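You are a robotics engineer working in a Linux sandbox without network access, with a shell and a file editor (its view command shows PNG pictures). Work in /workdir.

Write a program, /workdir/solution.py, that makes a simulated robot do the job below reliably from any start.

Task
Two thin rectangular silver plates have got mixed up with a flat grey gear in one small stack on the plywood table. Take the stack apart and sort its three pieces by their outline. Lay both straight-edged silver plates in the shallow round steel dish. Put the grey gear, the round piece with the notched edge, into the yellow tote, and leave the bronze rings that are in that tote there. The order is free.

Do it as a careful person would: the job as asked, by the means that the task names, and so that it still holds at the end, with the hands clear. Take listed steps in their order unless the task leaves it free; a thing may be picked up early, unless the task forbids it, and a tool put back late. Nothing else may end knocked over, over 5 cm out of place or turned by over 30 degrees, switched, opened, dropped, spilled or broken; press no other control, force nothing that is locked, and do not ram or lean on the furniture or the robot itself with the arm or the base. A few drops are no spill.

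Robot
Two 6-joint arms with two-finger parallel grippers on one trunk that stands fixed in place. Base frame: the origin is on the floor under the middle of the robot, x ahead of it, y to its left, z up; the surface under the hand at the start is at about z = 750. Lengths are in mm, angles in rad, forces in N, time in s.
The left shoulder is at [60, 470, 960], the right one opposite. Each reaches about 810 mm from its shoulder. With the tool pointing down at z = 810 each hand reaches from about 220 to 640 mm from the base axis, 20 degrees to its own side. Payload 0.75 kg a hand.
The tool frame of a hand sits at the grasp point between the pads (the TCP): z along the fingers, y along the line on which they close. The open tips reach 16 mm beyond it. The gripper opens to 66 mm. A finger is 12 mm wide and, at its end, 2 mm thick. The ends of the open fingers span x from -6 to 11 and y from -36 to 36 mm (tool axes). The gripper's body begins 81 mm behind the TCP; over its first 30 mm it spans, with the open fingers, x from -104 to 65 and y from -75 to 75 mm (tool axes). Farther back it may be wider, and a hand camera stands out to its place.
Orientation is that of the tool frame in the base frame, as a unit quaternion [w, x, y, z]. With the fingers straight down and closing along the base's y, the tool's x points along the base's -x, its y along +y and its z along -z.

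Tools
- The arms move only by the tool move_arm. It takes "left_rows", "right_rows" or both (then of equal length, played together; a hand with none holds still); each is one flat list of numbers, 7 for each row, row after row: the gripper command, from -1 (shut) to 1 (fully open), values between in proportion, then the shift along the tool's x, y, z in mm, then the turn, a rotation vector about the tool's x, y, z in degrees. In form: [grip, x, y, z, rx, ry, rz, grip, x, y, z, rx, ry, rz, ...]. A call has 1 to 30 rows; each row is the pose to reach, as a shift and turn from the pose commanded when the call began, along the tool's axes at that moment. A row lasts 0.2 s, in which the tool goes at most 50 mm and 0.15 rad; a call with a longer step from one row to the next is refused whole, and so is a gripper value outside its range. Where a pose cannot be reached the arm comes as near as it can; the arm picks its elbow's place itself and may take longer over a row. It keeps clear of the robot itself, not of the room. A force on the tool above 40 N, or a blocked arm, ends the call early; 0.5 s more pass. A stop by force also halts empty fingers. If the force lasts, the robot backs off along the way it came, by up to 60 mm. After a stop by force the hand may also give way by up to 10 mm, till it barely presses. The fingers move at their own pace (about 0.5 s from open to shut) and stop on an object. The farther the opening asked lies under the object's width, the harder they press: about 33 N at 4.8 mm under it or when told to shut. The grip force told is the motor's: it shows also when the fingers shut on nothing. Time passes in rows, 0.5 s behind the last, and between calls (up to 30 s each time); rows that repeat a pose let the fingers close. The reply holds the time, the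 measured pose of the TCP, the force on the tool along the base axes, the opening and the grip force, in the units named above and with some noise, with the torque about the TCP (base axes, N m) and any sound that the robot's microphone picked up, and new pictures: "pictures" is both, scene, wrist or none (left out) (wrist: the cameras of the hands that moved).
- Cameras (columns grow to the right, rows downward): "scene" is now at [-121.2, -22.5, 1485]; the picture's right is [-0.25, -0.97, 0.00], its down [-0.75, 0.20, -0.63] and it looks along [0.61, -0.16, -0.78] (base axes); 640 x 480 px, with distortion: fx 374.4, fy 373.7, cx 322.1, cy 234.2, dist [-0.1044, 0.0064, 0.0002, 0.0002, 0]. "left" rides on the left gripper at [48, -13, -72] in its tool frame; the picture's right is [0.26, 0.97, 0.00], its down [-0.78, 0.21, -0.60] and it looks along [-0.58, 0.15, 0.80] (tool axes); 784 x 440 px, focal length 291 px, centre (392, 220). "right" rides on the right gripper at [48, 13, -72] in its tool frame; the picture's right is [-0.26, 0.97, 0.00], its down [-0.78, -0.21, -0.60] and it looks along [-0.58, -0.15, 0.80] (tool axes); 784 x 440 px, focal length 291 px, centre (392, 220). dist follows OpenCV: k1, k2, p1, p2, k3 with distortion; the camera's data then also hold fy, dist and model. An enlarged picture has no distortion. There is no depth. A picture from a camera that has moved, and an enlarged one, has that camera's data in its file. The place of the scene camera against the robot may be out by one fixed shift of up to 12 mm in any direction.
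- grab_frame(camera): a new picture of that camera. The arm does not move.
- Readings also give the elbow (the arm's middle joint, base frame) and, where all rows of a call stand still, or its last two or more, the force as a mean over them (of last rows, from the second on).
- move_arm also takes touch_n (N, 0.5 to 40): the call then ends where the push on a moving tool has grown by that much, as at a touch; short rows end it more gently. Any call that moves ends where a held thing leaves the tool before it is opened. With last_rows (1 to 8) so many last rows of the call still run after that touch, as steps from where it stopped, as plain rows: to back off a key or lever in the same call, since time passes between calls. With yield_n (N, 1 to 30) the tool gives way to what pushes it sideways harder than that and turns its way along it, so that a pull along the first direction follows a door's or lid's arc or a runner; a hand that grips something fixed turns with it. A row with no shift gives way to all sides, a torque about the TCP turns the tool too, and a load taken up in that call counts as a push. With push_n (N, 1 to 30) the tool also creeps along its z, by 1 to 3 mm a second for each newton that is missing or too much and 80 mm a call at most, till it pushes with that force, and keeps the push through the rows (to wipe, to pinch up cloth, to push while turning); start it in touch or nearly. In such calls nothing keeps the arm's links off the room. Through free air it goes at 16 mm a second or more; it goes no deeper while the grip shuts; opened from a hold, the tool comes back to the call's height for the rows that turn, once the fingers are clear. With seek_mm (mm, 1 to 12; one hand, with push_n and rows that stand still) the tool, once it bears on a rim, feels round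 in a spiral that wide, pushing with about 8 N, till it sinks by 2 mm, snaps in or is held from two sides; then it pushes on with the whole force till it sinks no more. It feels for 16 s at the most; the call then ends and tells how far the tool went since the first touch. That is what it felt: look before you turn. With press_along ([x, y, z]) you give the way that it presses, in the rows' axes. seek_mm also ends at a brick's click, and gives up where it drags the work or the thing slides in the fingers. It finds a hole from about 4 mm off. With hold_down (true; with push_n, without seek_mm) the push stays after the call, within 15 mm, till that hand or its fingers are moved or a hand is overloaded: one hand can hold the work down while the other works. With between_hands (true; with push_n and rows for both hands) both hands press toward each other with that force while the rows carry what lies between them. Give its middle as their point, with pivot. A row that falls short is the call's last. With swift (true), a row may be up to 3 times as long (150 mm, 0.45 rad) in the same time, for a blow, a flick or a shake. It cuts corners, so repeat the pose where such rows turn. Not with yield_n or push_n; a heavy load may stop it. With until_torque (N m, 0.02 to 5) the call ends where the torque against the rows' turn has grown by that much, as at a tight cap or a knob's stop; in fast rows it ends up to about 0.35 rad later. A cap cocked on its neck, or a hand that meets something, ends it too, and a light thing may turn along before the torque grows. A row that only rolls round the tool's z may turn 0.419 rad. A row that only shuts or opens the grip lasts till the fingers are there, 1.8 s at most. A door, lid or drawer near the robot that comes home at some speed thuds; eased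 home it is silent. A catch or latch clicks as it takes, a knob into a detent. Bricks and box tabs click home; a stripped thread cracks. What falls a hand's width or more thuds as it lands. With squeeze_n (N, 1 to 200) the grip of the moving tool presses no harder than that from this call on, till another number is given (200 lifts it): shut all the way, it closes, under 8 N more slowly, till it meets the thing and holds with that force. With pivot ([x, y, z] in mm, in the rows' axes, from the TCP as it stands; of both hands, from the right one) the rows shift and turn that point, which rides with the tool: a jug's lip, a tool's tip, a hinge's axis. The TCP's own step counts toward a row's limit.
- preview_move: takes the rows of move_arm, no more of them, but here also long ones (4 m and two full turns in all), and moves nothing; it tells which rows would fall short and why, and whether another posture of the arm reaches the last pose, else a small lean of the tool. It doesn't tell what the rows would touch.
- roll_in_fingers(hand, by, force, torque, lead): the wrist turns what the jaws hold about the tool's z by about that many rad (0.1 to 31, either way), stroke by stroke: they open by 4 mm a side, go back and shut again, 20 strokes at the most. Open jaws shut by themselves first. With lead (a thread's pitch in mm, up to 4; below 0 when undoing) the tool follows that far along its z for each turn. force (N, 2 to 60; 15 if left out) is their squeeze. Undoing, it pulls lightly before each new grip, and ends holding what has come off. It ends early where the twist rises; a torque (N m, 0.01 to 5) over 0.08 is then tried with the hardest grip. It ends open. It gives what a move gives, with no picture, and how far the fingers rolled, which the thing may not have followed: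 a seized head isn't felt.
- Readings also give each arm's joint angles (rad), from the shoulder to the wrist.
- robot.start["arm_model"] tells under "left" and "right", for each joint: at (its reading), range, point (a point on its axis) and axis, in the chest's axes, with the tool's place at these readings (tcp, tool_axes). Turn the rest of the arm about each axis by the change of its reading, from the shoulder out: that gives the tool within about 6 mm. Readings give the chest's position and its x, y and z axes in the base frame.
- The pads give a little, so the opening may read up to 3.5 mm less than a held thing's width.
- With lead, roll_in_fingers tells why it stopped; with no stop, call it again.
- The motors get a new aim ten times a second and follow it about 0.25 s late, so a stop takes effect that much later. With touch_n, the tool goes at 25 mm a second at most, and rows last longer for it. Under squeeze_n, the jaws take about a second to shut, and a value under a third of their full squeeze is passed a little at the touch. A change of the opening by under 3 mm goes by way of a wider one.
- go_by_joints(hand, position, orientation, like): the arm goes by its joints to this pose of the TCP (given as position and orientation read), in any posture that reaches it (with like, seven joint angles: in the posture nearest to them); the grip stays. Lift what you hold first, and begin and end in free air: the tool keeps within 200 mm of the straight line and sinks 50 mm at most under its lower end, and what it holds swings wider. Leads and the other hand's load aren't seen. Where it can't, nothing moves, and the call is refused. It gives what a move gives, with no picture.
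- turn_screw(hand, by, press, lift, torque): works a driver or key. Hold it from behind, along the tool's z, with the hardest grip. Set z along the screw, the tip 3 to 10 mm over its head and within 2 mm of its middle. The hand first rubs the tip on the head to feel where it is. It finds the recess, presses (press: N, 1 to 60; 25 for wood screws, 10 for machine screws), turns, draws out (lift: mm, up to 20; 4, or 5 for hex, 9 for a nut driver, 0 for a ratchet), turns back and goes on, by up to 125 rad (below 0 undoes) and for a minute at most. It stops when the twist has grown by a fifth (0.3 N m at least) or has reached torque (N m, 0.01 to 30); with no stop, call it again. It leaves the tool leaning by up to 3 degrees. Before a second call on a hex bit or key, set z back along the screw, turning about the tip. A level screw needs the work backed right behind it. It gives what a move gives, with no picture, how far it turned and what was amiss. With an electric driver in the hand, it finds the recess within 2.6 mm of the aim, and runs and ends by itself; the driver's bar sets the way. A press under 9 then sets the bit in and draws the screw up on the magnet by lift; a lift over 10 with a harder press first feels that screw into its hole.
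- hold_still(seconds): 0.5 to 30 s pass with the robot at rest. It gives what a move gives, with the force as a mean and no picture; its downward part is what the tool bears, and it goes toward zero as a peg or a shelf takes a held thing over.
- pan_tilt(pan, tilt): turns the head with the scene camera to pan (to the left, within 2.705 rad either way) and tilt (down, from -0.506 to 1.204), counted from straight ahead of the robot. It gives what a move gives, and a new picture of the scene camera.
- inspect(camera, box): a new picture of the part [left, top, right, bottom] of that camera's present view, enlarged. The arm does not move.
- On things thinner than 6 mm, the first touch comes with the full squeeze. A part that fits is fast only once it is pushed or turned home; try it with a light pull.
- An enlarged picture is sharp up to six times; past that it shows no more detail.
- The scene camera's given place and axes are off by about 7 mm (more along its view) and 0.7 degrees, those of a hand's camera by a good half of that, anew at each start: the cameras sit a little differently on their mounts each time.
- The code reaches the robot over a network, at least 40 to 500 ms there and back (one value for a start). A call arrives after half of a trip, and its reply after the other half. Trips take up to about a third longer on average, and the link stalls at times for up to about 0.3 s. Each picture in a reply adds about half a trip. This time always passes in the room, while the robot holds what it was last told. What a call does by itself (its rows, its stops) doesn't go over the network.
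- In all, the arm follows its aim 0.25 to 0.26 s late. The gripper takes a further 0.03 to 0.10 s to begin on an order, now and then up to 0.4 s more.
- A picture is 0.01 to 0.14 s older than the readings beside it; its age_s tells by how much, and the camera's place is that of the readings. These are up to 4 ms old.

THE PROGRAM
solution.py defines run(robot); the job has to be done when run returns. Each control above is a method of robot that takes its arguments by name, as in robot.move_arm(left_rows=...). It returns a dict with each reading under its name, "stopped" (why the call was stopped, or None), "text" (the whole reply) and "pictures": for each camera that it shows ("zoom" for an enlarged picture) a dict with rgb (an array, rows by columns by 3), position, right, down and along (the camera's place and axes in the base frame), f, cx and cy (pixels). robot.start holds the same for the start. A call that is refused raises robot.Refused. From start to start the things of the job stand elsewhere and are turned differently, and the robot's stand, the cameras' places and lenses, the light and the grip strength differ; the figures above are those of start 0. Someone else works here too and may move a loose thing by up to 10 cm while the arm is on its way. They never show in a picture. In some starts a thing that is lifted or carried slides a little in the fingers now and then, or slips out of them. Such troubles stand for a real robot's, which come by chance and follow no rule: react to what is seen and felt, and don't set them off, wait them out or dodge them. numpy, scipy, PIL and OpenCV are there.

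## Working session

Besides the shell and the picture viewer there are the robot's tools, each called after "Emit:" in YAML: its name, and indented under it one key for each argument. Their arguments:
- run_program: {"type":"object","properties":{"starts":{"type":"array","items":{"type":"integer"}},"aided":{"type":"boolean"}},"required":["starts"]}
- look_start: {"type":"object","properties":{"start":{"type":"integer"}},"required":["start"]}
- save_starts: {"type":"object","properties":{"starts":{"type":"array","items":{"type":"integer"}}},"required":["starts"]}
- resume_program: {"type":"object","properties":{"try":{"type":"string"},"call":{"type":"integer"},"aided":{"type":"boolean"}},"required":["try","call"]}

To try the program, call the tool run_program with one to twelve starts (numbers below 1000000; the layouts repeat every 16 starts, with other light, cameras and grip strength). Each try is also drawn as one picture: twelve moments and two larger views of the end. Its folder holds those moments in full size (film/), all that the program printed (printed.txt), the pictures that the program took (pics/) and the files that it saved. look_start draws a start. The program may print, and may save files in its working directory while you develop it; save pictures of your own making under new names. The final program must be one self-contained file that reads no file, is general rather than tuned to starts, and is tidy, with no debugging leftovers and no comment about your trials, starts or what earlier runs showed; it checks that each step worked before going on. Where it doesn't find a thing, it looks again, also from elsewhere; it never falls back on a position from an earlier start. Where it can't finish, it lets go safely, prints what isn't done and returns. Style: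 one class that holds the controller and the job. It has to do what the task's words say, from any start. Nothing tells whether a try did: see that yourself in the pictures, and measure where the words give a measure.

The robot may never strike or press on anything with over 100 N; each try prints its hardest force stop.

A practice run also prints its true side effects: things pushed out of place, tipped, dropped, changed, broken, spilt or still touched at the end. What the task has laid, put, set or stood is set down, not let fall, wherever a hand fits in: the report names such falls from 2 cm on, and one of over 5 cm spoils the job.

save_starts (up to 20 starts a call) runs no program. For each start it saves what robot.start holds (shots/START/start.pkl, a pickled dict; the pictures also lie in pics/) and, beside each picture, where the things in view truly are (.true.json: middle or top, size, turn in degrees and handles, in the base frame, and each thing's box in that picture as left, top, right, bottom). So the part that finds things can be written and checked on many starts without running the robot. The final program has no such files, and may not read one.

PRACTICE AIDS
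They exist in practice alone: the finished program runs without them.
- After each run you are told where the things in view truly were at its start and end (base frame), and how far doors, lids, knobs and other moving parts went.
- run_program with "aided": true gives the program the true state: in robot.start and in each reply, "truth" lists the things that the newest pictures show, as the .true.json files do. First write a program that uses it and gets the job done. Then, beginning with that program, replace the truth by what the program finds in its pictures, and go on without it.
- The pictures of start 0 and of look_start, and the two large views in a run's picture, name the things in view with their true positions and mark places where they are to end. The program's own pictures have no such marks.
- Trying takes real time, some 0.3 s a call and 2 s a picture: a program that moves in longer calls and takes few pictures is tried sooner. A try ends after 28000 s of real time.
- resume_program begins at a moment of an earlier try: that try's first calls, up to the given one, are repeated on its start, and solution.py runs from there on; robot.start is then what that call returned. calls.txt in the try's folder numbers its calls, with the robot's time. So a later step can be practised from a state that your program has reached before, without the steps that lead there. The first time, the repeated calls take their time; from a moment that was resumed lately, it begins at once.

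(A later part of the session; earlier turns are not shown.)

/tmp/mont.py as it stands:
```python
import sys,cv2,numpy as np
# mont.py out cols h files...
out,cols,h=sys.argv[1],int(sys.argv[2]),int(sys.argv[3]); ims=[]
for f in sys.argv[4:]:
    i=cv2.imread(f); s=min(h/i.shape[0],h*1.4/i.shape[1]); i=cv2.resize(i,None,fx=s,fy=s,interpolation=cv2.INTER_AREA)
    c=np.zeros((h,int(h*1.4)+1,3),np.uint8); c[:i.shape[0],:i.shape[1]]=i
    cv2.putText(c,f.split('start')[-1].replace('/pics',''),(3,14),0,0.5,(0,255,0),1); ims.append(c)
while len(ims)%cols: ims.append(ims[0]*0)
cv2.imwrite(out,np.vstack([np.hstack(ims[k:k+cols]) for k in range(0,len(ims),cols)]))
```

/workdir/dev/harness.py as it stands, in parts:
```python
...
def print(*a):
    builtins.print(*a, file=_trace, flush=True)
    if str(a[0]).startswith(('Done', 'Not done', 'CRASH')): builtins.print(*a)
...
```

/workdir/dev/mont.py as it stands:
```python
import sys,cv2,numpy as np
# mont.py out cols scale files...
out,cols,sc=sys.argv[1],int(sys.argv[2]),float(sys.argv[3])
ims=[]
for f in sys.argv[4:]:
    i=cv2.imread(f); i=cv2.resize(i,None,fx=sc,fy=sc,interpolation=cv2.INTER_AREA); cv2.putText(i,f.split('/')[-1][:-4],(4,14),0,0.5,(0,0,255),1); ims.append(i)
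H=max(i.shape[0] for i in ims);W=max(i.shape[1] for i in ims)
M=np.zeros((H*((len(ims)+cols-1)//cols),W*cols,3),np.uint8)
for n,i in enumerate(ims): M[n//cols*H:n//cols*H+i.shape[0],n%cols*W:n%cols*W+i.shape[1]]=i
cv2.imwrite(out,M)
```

View /workdir/runs/057_start221/film.png

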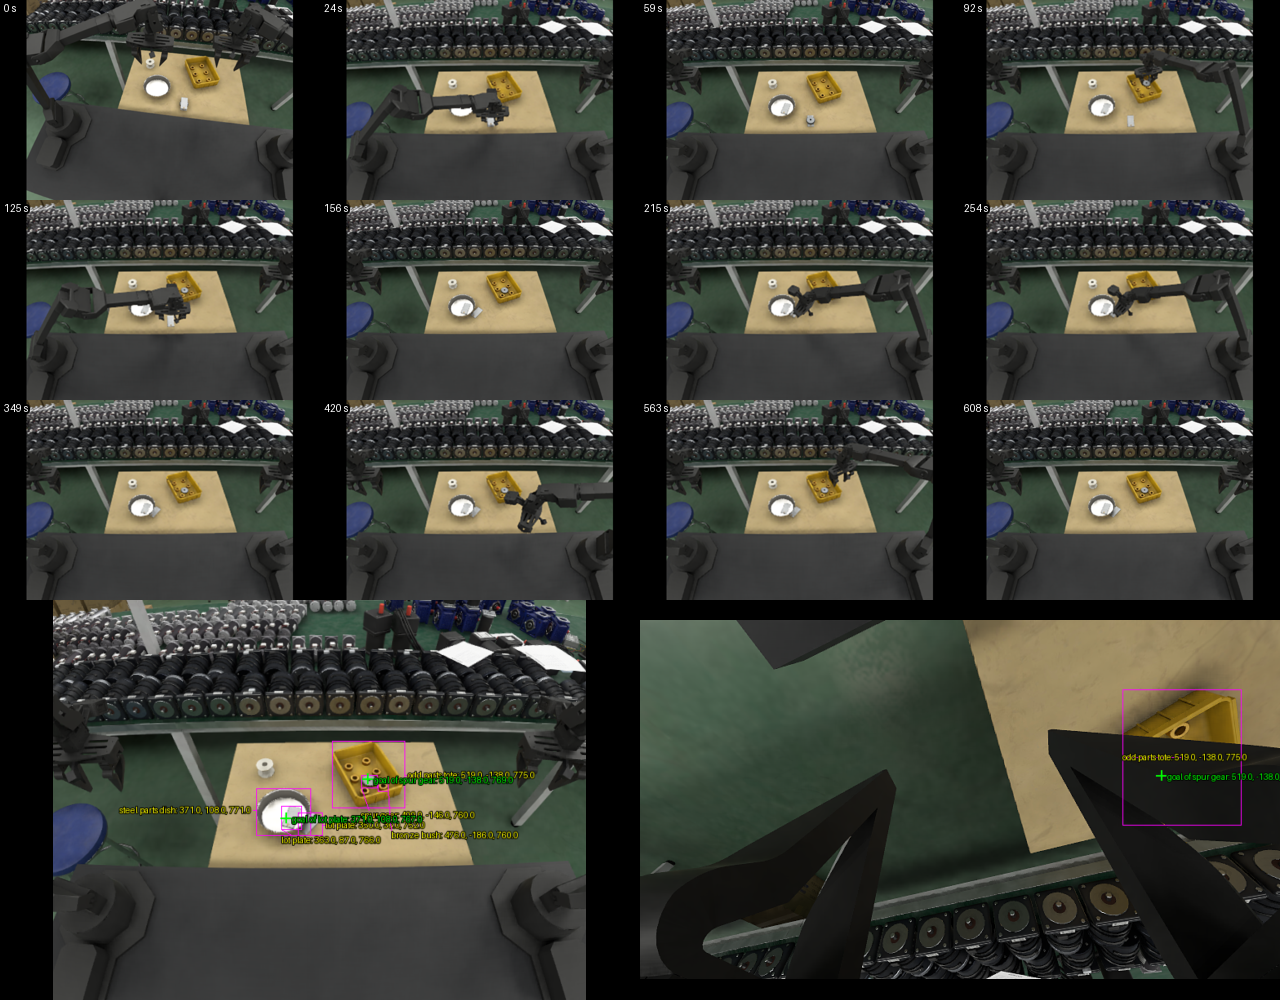

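```bash
cd /workdir; cp solution.py solution_final_v4.py; awk '{printf "%s:%d:%s ", $1,$2,substr($4,1,2)}' runs/057_start221/calls.txt | tr ' ' '\n' | sed -n '70,266p' | tr '\n' ' '; echo; ls runs/057_start221/pics | grep png | sed 's/.png//; s/_zoom//' | tr '\n' ' '
```

```text
70:118:in 71:119:in 72:119:in 73:125:mo 74:125:in 75:128:mo 76:128:in 77:130:mo 78:130:in 79:132:mo 80:133:mo 81:135:mo 82:138:mo 83:138:in 84:141:mo 85:146:mo 86:148:mo 87:149:go 88:151:mo 89:155:mo 90:156:pa 91:156:in 92:157:in 93:157:in 94:158:in 95:159:in 96:166:mo 97:168:mo 98:168:in 99:170:gr 100:175:mo 101:180:mo 102:181:mo 103:184:mo 104:189:mo 105:190:pa 106:190:in 107:191:in 108:192:in 109:193:in 110:193:in 111:200:mo 112:203:mo 113:203:in 114:205:gr 115:210:mo 116:215:mo 117:216:mo 118:220:mo 119:223:mo 120:228:mo 121:229:pa 122:229:in 123:230:in 124:230:in 125:231:in 126:231:in 127:238:mo 128:241:mo 129:241:in 130:242:gr 131:248:mo 132:253:mo 133:254:mo 134:258:mo 135:261:mo 136:266:mo 137:267:pa 138:267:in 139:268:in 140:269:in 141:270:in 142:271:in 143:278:mo 144:281:mo 145:281:in 146:282:gr 147:288:mo 148:292:mo 149:293:mo 150:297:mo 151:300:mo 152:305:mo 153:306:pa 154:306:in 155:307:in 156:308:in 157:309:in 158:309:in 159:317:mo 160:320:mo 161:320:in 162:321:gr 163:328:mo 164:331:mo 165:335:mo 166:336:mo 167:340:mo 168:344:mo 169:348:mo 170:349:pa 171:350:in 172:351:in 173:351:in 174:352:in 175:353:in 176:358:mo 177:358:in 178:361:mo 179:361:in 180:366:mo 181:366:in 182:370:mo 183:370:in 184:374:mo 185:374:in 186:377:mo 187:377:in 188:383:mo 189:388:mo 190:388:in 191:394:mo 192:399:mo 193:399:in 194:404:mo 195:408:mo 196:408:in 197:413:mo 198:413:in 199:419:mo 200:419:in 201:424:mo 202:429:mo 203:429:in 204:437:mo 205:440:mo 206:440:in 207:447:mo 208:447:in 209:451:mo 210:451:in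 211:456:mo 212:456:in 213:461:mo 214:461:in 215:467:mo 216:471:mo 217:472:in 218:478:mo 219:482:mo 220:482:in 221:488:mo 222:495:mo 223:496:mo 224:496:in 225:504:mo 226:507:mo 227:507:in 228:514:mo 229:514:in 230:519:mo 231:519:in 232:524:mo 233:529:mo 234:529:in 235:534:mo 236:534:in 237:538:mo 238:538:in 239:542:mo 240:542:in 241:545:mo 242:545:in 243:549:mo 244:554:mo 245:554:in 246:559:mo 247:559:in 248:563:mo 249:563:in 250:568:mo 251:568:in 252:573:mo 253:577:mo 254:577:in 255:581:mo 256:586:mo 257:586:in 258:591:mo 259:591:in 260:594:mo 261:594:in 262:598:mo 263:598:in 264:603:mo 265:603:in 266:607:mo 
000_left 000_right 000_scene 006_scene 007 008 009 010 011 014 015 017 020 025 029 030_left 032_left 041 044_scene 045 046 047 048 049 052 053 055 058 063 067 068_right 071_right 080 083_scene 084 085 086 087 088 091 093 095 101 110_scene 111 112 113 114 115 119 120_right 128_scene 129 130 131 132 133 137 138_right 147_scene 148 149 150 151 152 156 157_right 165_scene 166 167 168 169 170 173 174_right 183_scene 184 185 186 187 188 191 192_right 202_scene 203 204 205 206 207 209 211 213 216 218 220 223 227 230 232 235 238 241 244 246 248 250 254 257 261 265 267 269 272 275 277 279 281 284 286 289 291 294 297 299 302 304 306 
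```

```bash
cd /workdir; P=runs/057_start221/pics; python3 /tmp/mont.py m0.png 6 260 $P/112_zoom.png $P/130_zoom.png $P/149_zoom.png $P/167_zoom.png $P/185_zoom.png $P/204_zoom.png; python3 /tmp/mont.py m1.png 3 330 $P/119_zoom.png $P/137_zoom.png $P/156_zoom.png $P/120_right.png $P/138_right.png $P/157_right.png
```

```text
(no output)
```

View /workdir/m0.png

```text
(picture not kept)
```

View /workdir/m1.png

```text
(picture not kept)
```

```bash
cd /workdir; cat src/b_geom.py
```

```text
# ---- geometry

def turn(vector):
    return cv2.Rodrigues(np.asarray(vector, float))[0]


def turns(vectors):
    return Rotation.from_rotvec(vectors).as_matrix()


def turn_of(matrix):
    return Rotation.from_matrix(matrix).as_rotvec()


def spin(angle):
    return turn([0.0, 0.0, angle])


def wrap(angle):
    return (angle + np.pi) % (2 * np.pi) - np.pi


def unit(v):
    return v / np.linalg.norm(v, axis=-1, keepdims=True)


def apart(a, b):
    """The distance between points as seen from above."""
    return np.linalg.norm((np.asarray(a) - b)[..., :2], axis=-1)


def circle(count):
    angles = np.arange(count) * 2 * np.pi / count
    return np.stack([np.cos(angles), np.sin(angles), np.zeros(count)], -1)


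def level_grid(middle, half, step):
    s = np.arange(-round(half / step), round(half / step) + 1) * step
    return np.asarray(middle, float) + np.stack(np.broadcast_arrays(s[:, None], s, 0.0), -1)


def thing(kind, top, yaw=0.0, up=UP, score=1.0):
    """Something on the table; top is the middle of its upper face or rim, up that face's normal."""
    return SimpleNamespace(kind=kind, top=np.array(top, float), yaw=yaw, up=up, score=score)


def floor_of(container):
    return container.top[2] - SHAPES[container.kind][3] + HOLLOWS[container.kind][2]


def axes_of(item):
    across = np.cross(UP, item.up)
    return turn(across / np.sinc(np.arcsin(min(np.linalg.norm(across), 1)) / np.pi)) @ spin(item.yaw)


def outside(item, points):
    """How far the points lie outside the thing's outline as seen from above; negative within."""
    *half, radius, _ = SHAPES[item.kind]
    d = np.abs((points - item.top) @ spin(item.yaw))[..., :2] - half
    return np.linalg.norm(np.maximum(d, 0), axis=-1) + np.minimum(d.max(-1), 0) - radius


def near_deck(point):
    return point[0] < DECK_EDGE + 65


def holds(container, item):
    return outside(container, item.top) < -8 and item.top[2] < container.top[2] - 2


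def clearance(items, points):
    """The least gap between the things and each set of points; a set belongs on its lowest point's side of a wall."""
    least, lowest = np.full(points.shape[:-2], 30.0), points[..., 2].argmin(-1)[..., None]
    for item in items:
        side, above = outside(item, points), points[..., 2] - item.top[2]
        if item.kind in HOLLOWS:
            wall, slope, _ = HOLLOWS[item.kind]
            side = np.where(np.take_along_axis(side, lowest, -1) > 0, side, slope * np.minimum(above, 0) - side - wall)
        least = np.minimum(least, np.maximum(side, above).min(-1))
    return least


def gripper_points(openings):
    """Corners of the fingers and of the gripper's body in tool axes, from the point between the tips."""
    points = [(x, y, -97) for x in (-104, -20, 65) for y in (-75, 0, 75)]
    for opening, side, h in itertools.product(openings, (-1, 1), (0, 6, 12, 20, 28, 36, 45, 55, 67, 80)):
        thick = 1.6 + 0.36 * h if h < 45 else 40
        points += [(x, side * (opening / 2 + y), -h) for x in (-5 - 0.19 * h, 0, 5 + 0.22 * h) for y in (0, thick)]
    return np.array(points, float)


def body_points(kind):
    """Points on the underside of a piece in its own axes, from the middle of its upper face."""
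    *half, radius, height = SHAPES[kind]
    ways = circle(24)
    rim = np.clip(ways * 50, [-half[0], -half[1], 0], [*half, 0]) + ways * radius
    return np.vstack([rim, rim[::3] / 2]) - UP * height


def hull_of(piece):
    """Points on the upper face and on the underside of a piece."""
    below = body_points(piece.kind)
    return piece.top + np.vstack([below * [1, 1, 0], below]) @ axes_of(piece).T


def lies_on(upper, lower):
    face = np.split(hull_of(upper), 2)[0]
    over = face[outside(lower, face) < -1]
    return len(over) > 0 and np.mean((over - lower.top) @ lower.up) > 2


# ---- the arms

def forward(arm, q):
    """The pose of the TCP and its Jacobian at these joint angles."""
    rotation, shift, axes, points = np.eye(3), np.zeros(3), [], []
    for axis, point, angle in zip(arm.axis, arm.point, q - arm.at):
        axes.append(rotation @ axis)
        points.append(rotation @ point + shift)
        joint = turn(axis * angle)
        rotation, shift = rotation @ joint, shift + rotation @ (point - joint @ point)
    tcp = rotation @ arm.tcp + shift
    return tcp, rotation @ arm.tool, np.hstack([np.cross(axes, tcp - np.array(points)), axes]).T


def inverse(arm, position, axes, q):
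    q = np.array(q, float)
    for _ in range(40):
        p, a, jacobian = forward(arm, q)
        error = np.r_[position - p, turn_of(axes @ a.T)]
        if np.abs(error * [1, 1, 1, 500, 500, 500]).max() < 0.03:
            return q
        step = np.linalg.lstsq(jacobian, error, rcond=None)[0]
        q += step / max(1, np.abs(step).max() / 0.3)
    raise RuntimeError("a pose is out of reach")


def heading(arm, points):
    d = points - arm.shoulder
    return np.arctan2(d[..., 1], d[..., 0])


def yaw_of(arm, tips, axes):
    """The hand's turn about the vertical, counted so that the wrist need not roll past its stop."""
    ahead = heading(arm, tips)
    return ahead + wrap(np.arctan2(-axes[..., 0, 1], axes[..., 1, 1]) - ahead)


def pitched(angles):
    """Hand axes with the fingers swung forward, away from the camera, about the line on which they close."""
    return turns(np.multiply.outer(angles, [0, -1, 0])) @ DOWN


def leaning(arm, points, angles):
    """Turns about the points that bring the wrist toward the shoulder."""
    return turns(np.cross(unit((points - arm.shoulder) * [1, 1, 0]), UP) * np.asarray(angles)[..., None])


def lean_needed(arm, points):
    return np.arcsin(np.clip((apart(points, arm.shoulder) - 560) / HAND_LENGTH, 0, 1))


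def strain(arm, tips, axes):
    """The cost of hand poses; it grows toward full stretch and toward the end of the wrist's roll."""
    stretch = np.linalg.norm(tips + 70 * UP - HAND_LENGTH * axes[..., 2] - arm.shoulder, axis=-1)
    roll = np.abs(yaw_of(arm, tips, axes) - heading(arm, tips))
    return ((np.maximum(stretch - 555, 0) / 15) ** 2 + (roll / 1.6) ** 2
            + 2 * IMPOSSIBLE * ((stretch > 590) | (stretch < 220) | (roll > 2.7)))


def within_reach(arm, tip, axes):
    """The nearest point at the same height that the fingertips reach at ease."""
    wrist = tip - HAND_LENGTH * axes[:, 2] - arm.shoulder
    return tip - unit(wrist * [1, 1, 0]) * max(apart(wrist, 0) - np.sqrt(583 ** 2 - wrist[2] ** 2), 0)


def crowding(items, points, weight):
    """The cost of coming near things with each set of points; walls may not be touched at all."""
    walls = clearance([item for item in items if item.kind in WALLS], points)
    small = clearance([item for item in items if item.kind not in WALLS], points)
    return 4 * np.exp(-np.maximum(walls, -9) / 3.5) + IMPOSSIBLE * (walls < -4) + weight / (1 + np.exp(small / 1.5))


def screening(containers, eyes, point):
    """The cost of looking at a point from each of these places closely past a container's rim."""
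    cost = np.zeros(len(eyes))
    for container in (container for container in containers if container.top[2] > point[2]):
        crossing = point + (eyes - point) * (container.top[2] - point[2]) / (eyes[:, 2:] - point[2])
        cost += 0.4 * np.clip(24 - np.sign(outside(container, point)) * outside(container, crossing), 0, 30)
    return cost


def mirroring(piece, eyes):
    """The cost of looking at a piece from each of these places; the gear is unclear where it mirrors the deck."""
    return np.clip(0.8 * (eyes[:, 0] - piece.top[0]), 0, 40) * (piece.kind == "gear" and near_deck(piece.top))


def unlike(tips, axes, tip, own_axes):
    """How much hand poses differ from one pose; a shift along the fingers does not count."""
    aside = np.linalg.norm(np.cross(tips - tip, axes[..., 2]), axis=-1)
    return 4 * np.linalg.norm(axes - own_axes, axis=(-2, -1)) + aside / 20


def combinations(*choices):
    return [grid.ravel() for grid in np.meshgrid(*choices, indexing="ij")]
```

```bash
cd /workdir; cat > solution.py <<'E'
import numpy as np
from scipy.spatial.transform import Rotation
def run(robot):
    s = robot.start
    w,x,y,z = s["right_orientation"]; A = Rotation.from_quat([x,y,z,w]).as_matrix()
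    print(s["time"], "tip", (s["right_position"] + A @ [1.35,0,16]).round(1), "z", A[:,2].round(2), "y", A[:,1].round(2), s["right_opening"], s["right_contact_force"])
    r = robot.inspect(camera="scene", box=[200, 190, 360, 310])
    r = robot.inspect(camera="right", box=[225, 60, 560, 268])
E
```

```text
(no output)
```

Emit:
resume_program:
  try: "057_start221"
  call: 101

```text
start 221: the program ran to its end; ended at 181 s after 2 calls; force stops 0; side effects: lot plate is still touched; lot plate was let fall 5 cm into its place; picture: runs/058_start221/film.png
truly, at the start (base frame, mm): lot plate middle [290.0, -50.0, 769.0], turned 0.0 degrees; steel parts dish middle [371.0, 108.0, 771.0], turned 90.0 degrees; spur gear middle [290.0, -50.0, 761.0], turned 0.0 degrees; odd parts tote middle [519.0, -139.0, 775.0], turned 110.0 degrees; lot plate middle [290.0, -50.0, 752.0], turned 0.0 degrees; bronze bush middle [457.0, -129.0, 760.0], turned 95.0 degrees; bronze bush middle [476.0, -187.0, 760.0], turned 134.0 degrees; bronze bush middle [507.0, -106.0, 760.0], turned 104.0 degrees; bronze bush middle [531.0, -172.0, 760.0], turned 87.0 degrees; bronze bush middle [559.0, -87.0, 760.0], turned 97.0 degrees; bronze bush middle [584.0, -147.0, 760.0], turned 130.0 degrees; coil bobbin middle [550.0, 180.0, 768.0], turned 0.0 degrees
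truly, at the end (base frame, mm): lot plate middle [363.0, 87.0, 766.0], turned -17.0 degrees; steel parts dish middle [371.0, 108.0, 771.0], turned 90.0 degrees; spur gear middle [499.0, -146.0, 760.0], turned 30.0 degrees; odd parts tote middle [519.0, -138.0, 775.0], turned 110.0 degrees; lot plate middle [346.0, 28.0, 752.0], turned -39.0 degrees; bronze bush middle [457.0, -128.0, 760.0], turned 95.0 degrees; bronze bush middle [559.0, -86.0, 760.0], turned 97.0 degrees; bronze bush middle [476.0, -186.0, 760.0], turned 134.0 degrees; bronze bush middle [536.0, -173.0, 760.0], turned 95.0 degrees; coil bobbin middle [550.0, 180.0, 768.0], turned 0.0 degrees; bronze bush middle [584.0, -146.0, 760.0], turned 130.0 degrees
180.3 tip [339.2  20.2 756.2] z [ 0.18  0.33 -0.93] y [-0.87  0.49  0.  ] 0.0 [-7.5, -15.6, 7.9]
```

Emit:
resume_program:
  try: "057_start221"
  call: 102

```text
start 221: the program ran to its end; ended at 182 s after 2 calls; force stops 0; side effects: lot plate is still touched; lot plate was let fall 5 cm into its place; picture: runs/059_start221/film.png
truly, at the start (base frame, mm): lot plate middle [290.0, -50.0, 769.0], turned 0.0 degrees; steel parts dish middle [371.0, 108.0, 771.0], turned 90.0 degrees; spur gear middle [290.0, -50.0, 761.0], turned 0.0 degrees; odd parts tote middle [519.0, -139.0, 775.0], turned 110.0 degrees; lot plate middle [290.0, -50.0, 752.0], turned 0.0 degrees; bronze bush middle [457.0, -129.0, 760.0], turned 95.0 degrees; bronze bush middle [476.0, -187.0, 760.0], turned 134.0 degrees; bronze bush middle [507.0, -106.0, 760.0], turned 104.0 degrees; bronze bush middle [531.0, -172.0, 760.0], turned 87.0 degrees; bronze bush middle [559.0, -87.0, 760.0], turned 97.0 degrees; bronze bush middle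 [584.0, -147.0, 760.0], turned 130.0 degrees; coil bobbin middle [550.0, 180.0, 768.0], turned 0.0 degrees
truly, at the end (base frame, mm): lot plate middle [363.0, 87.0, 766.0], turned -17.0 degrees; steel parts dish middle [371.0, 108.0, 771.0], turned 90.0 degrees; odd parts tote middle [519.0, -138.0, 775.0], turned 110.0 degrees; lot plate middle [346.0, 29.0, 752.0], turned -39.0 degrees; bronze bush middle [559.0, -86.0, 760.0], turned 97.0 degrees; coil bobbin middle [550.0, 180.0, 768.0], turned 0.0 degrees; bronze bush middle [536.0, -173.0, 760.0], turned 95.0 degrees; bronze bush middle [584.0, -146.0, 760.0], turned 130.0 degrees
181.3 tip [339.8  21.5 756.1] z [ 0.18  0.33 -0.93] y [-0.87  0.49  0.01] 0.0 [-6.6, -15.4, 10.8]
```

Emit:
resume_program:
  try: "057_start221"
  call: 103

```text
start 221: the program ran to its end; ended at 185 s after 2 calls; force stops 0; side effects: lot plate was let fall 5 cm into its place; picture: runs/060_start221/film.png
truly, at the start (base frame, mm): lot plate middle [290.0, -50.0, 769.0], turned 0.0 degrees; steel parts dish middle [371.0, 108.0, 771.0], turned 90.0 degrees; spur gear middle [290.0, -50.0, 761.0], turned 0.0 degrees; odd parts tote middle [519.0, -139.0, 775.0], turned 110.0 degrees; lot plate middle [290.0, -50.0, 752.0], turned 0.0 degrees; bronze bush middle [457.0, -129.0, 760.0], turned 95.0 degrees; bronze bush middle [476.0, -187.0, 760.0], turned 134.0 degrees; bronze bush middle [507.0, -106.0, 760.0], turned 104.0 degrees; bronze bush middle [531.0, -172.0, 760.0], turned 87.0 degrees; bronze bush middle [559.0, -87.0, 760.0], turned 97.0 degrees; bronze bush middle [584.0, -147.0, 760.0], turned 130.0 degrees; coil bobbin middle [550.0, 180.0, 768.0], turned 0.0 degrees
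truly, at the end (base frame, mm): lot plate middle [363.0, 87.0, 766.0], turned -17.0 degrees; steel parts dish middle [371.0, 108.0, 771.0], turned 90.0 degrees; spur gear middle [499.0, -146.0, 760.0], turned 30.0 degrees; odd parts tote middle [519.0, -138.0, 775.0], turned 110.0 degrees; lot plate middle [346.0, 30.0, 752.0], turned -39.0 degrees; bronze bush middle [457.0, -128.0, 760.0], turned 95.0 degrees; bronze bush middle [508.0, -102.0, 760.0], turned 102.0 degrees; bronze bush middle [559.0, -86.0, 760.0], turned 97.0 degrees; bronze bush middle [476.0, -186.0, 760.0], turned 134.0 degrees; coil bobbin middle [550.0, 180.0, 768.0], turned 0.0 degrees
184.9 tip [337.6  21.1 846.6] z [ 0.18  0.32 -0.93] y [-0.87  0.49  0.  ] 0.0 [0.3, -2.2, -8.1]
```

```bash
cd /workdir; cp solution_final_v4.py solution.py; python3 /tmp/mont.py m0.png 2 330 runs/058_*/pics/*.png runs/059_*/pics/*.png runs/060_*/pics/*.png
```

```text
(no output)
```

View /workdir/m0.png

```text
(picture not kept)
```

```bash
cd /workdir; cmp solution.py solution_final_v4.py && echo same; cat > solution.py <<'E'
import numpy as np
from scipy.spatial.transform import Rotation
def run(robot):
    s = robot.start
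    w,x,y,z = s["right_orientation"]; A = Rotation.from_quat([x,y,z,w]).as_matrix()
    print(s["time"], "tip", (s["right_position"] + A @ [1.35,0,16]).round(1), "z", A[:,2].round(2), "y", A[:,1].round(2), s["right_opening"], s["right_contact_force"])
    r = robot.inspect(camera="scene", box=[200, 190, 360, 310])
    r = robot.inspect(camera="right", box=[225, 60, 560, 268])
E
```

```text
same
```

Emit:
resume_program:
  try: "057_start221"
  call: 117

```text
start 221: the program ran to its end; ended at 216 s after 2 calls; force stops 0; side effects: lot plate is still touched; lot plate was let fall 5 cm into its place; picture: runs/061_start221/film.png
truly, at the start (base frame, mm): lot plate middle [290.0, -50.0, 769.0], turned 0.0 degrees; steel parts dish middle [371.0, 108.0, 771.0], turned 90.0 degrees; spur gear middle [290.0, -50.0, 761.0], turned 0.0 degrees; odd parts tote middle [519.0, -139.0, 775.0], turned 110.0 degrees; lot plate middle [290.0, -50.0, 752.0], turned 0.0 degrees; bronze bush middle [457.0, -129.0, 760.0], turned 95.0 degrees; bronze bush middle [476.0, -187.0, 760.0], turned 134.0 degrees; bronze bush middle [507.0, -106.0, 760.0], turned 104.0 degrees; bronze bush middle [531.0, -172.0, 760.0], turned 87.0 degrees; bronze bush middle [559.0, -87.0, 760.0], turned 97.0 degrees; bronze bush middle [584.0, -147.0, 760.0], turned 130.0 degrees; coil bobbin middle [550.0, 180.0, 768.0], turned 0.0 degrees
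truly, at the end (base frame, mm): lot plate middle [363.0, 87.0, 766.0], turned -17.0 degrees; steel parts dish middle [371.0, 108.0, 771.0], turned 90.0 degrees; odd parts tote middle [519.0, -138.0, 775.0], turned 110.0 degrees; lot plate middle [348.0, 32.0, 752.0], turned -39.0 degrees; bronze bush middle [559.0, -86.0, 760.0], turned 97.0 degrees; bronze bush middle [536.0, -173.0, 760.0], turned 95.0 degrees; coil bobbin middle [550.0, 180.0, 768.0], turned 0.0 degrees; bronze bush middle [584.0, -146.0, 760.0], turned 130.0 degrees
216.2 tip [337.4  18.9 753.7] z [ 0.18  0.32 -0.93] y [-0.87  0.49  0.  ] 0.0 [-7.4, -14.7, 8.7]
```

Emit:
resume_program:
  try: "057_start221"
  call: 118

```text
start 221: the program ran to its end; ended at 220 s after 2 calls; force stops 0; side effects: lot plate was let fall 5 cm into its place; picture: runs/062_start221/film.png
truly, at the start (base frame, mm): lot plate middle [290.0, -50.0, 769.0], turned 0.0 degrees; steel parts dish middle [371.0, 108.0, 771.0], turned 90.0 degrees; spur gear middle [290.0, -50.0, 761.0], turned 0.0 degrees; odd parts tote middle [519.0, -139.0, 775.0], turned 110.0 degrees; lot plate middle [290.0, -50.0, 752.0], turned 0.0 degrees; bronze bush middle [457.0, -129.0, 760.0], turned 95.0 degrees; bronze bush middle [476.0, -187.0, 760.0], turned 134.0 degrees; bronze bush middle [507.0, -106.0, 760.0], turned 104.0 degrees; bronze bush middle [531.0, -172.0, 760.0], turned 87.0 degrees; bronze bush middle [559.0, -87.0, 760.0], turned 97.0 degrees; bronze bush middle [584.0, -147.0, 760.0], turned 130.0 degrees; coil bobbin middle [550.0, 180.0, 768.0], turned 0.0 degrees
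truly, at the end (base frame, mm): lot plate middle [363.0, 87.0, 766.0], turned -17.0 degrees; steel parts dish middle [371.0, 108.0, 771.0], turned 90.0 degrees; spur gear middle [499.0, -146.0, 760.0], turned 30.0 degrees; odd parts tote middle [519.0, -138.0, 775.0], turned 110.0 degrees; lot plate middle [347.0, 32.0, 752.0], turned -39.0 degrees; bronze bush middle [508.0, -102.0, 760.0], turned 102.0 degrees; bronze bush middle [559.0, -86.0, 760.0], turned 97.0 degrees; bronze bush middle [536.0, -173.0, 760.0], turned 95.0 degrees; bronze bush middle [584.0, -146.0, 760.0], turned 130.0 degrees; coil bobbin middle [550.0, 180.0, 768.0], turned 0.0 degrees
220.0 tip [324.2 -15.2 751.9] z [ 0.18  0.34 -0.92] y [-0.88  0.48  0.  ] 0.0 [7.8, 15.9, -3.3]
```

```bash
cd /workdir; cp solution_final_v4.py solution.py; ls runs | tail -3; python3 /tmp/mont.py m0.png 2 330 runs/061_*/pics/*.png runs/062_*/pics/*.png
```

```text
060_start221
061_start221
062_start221
```

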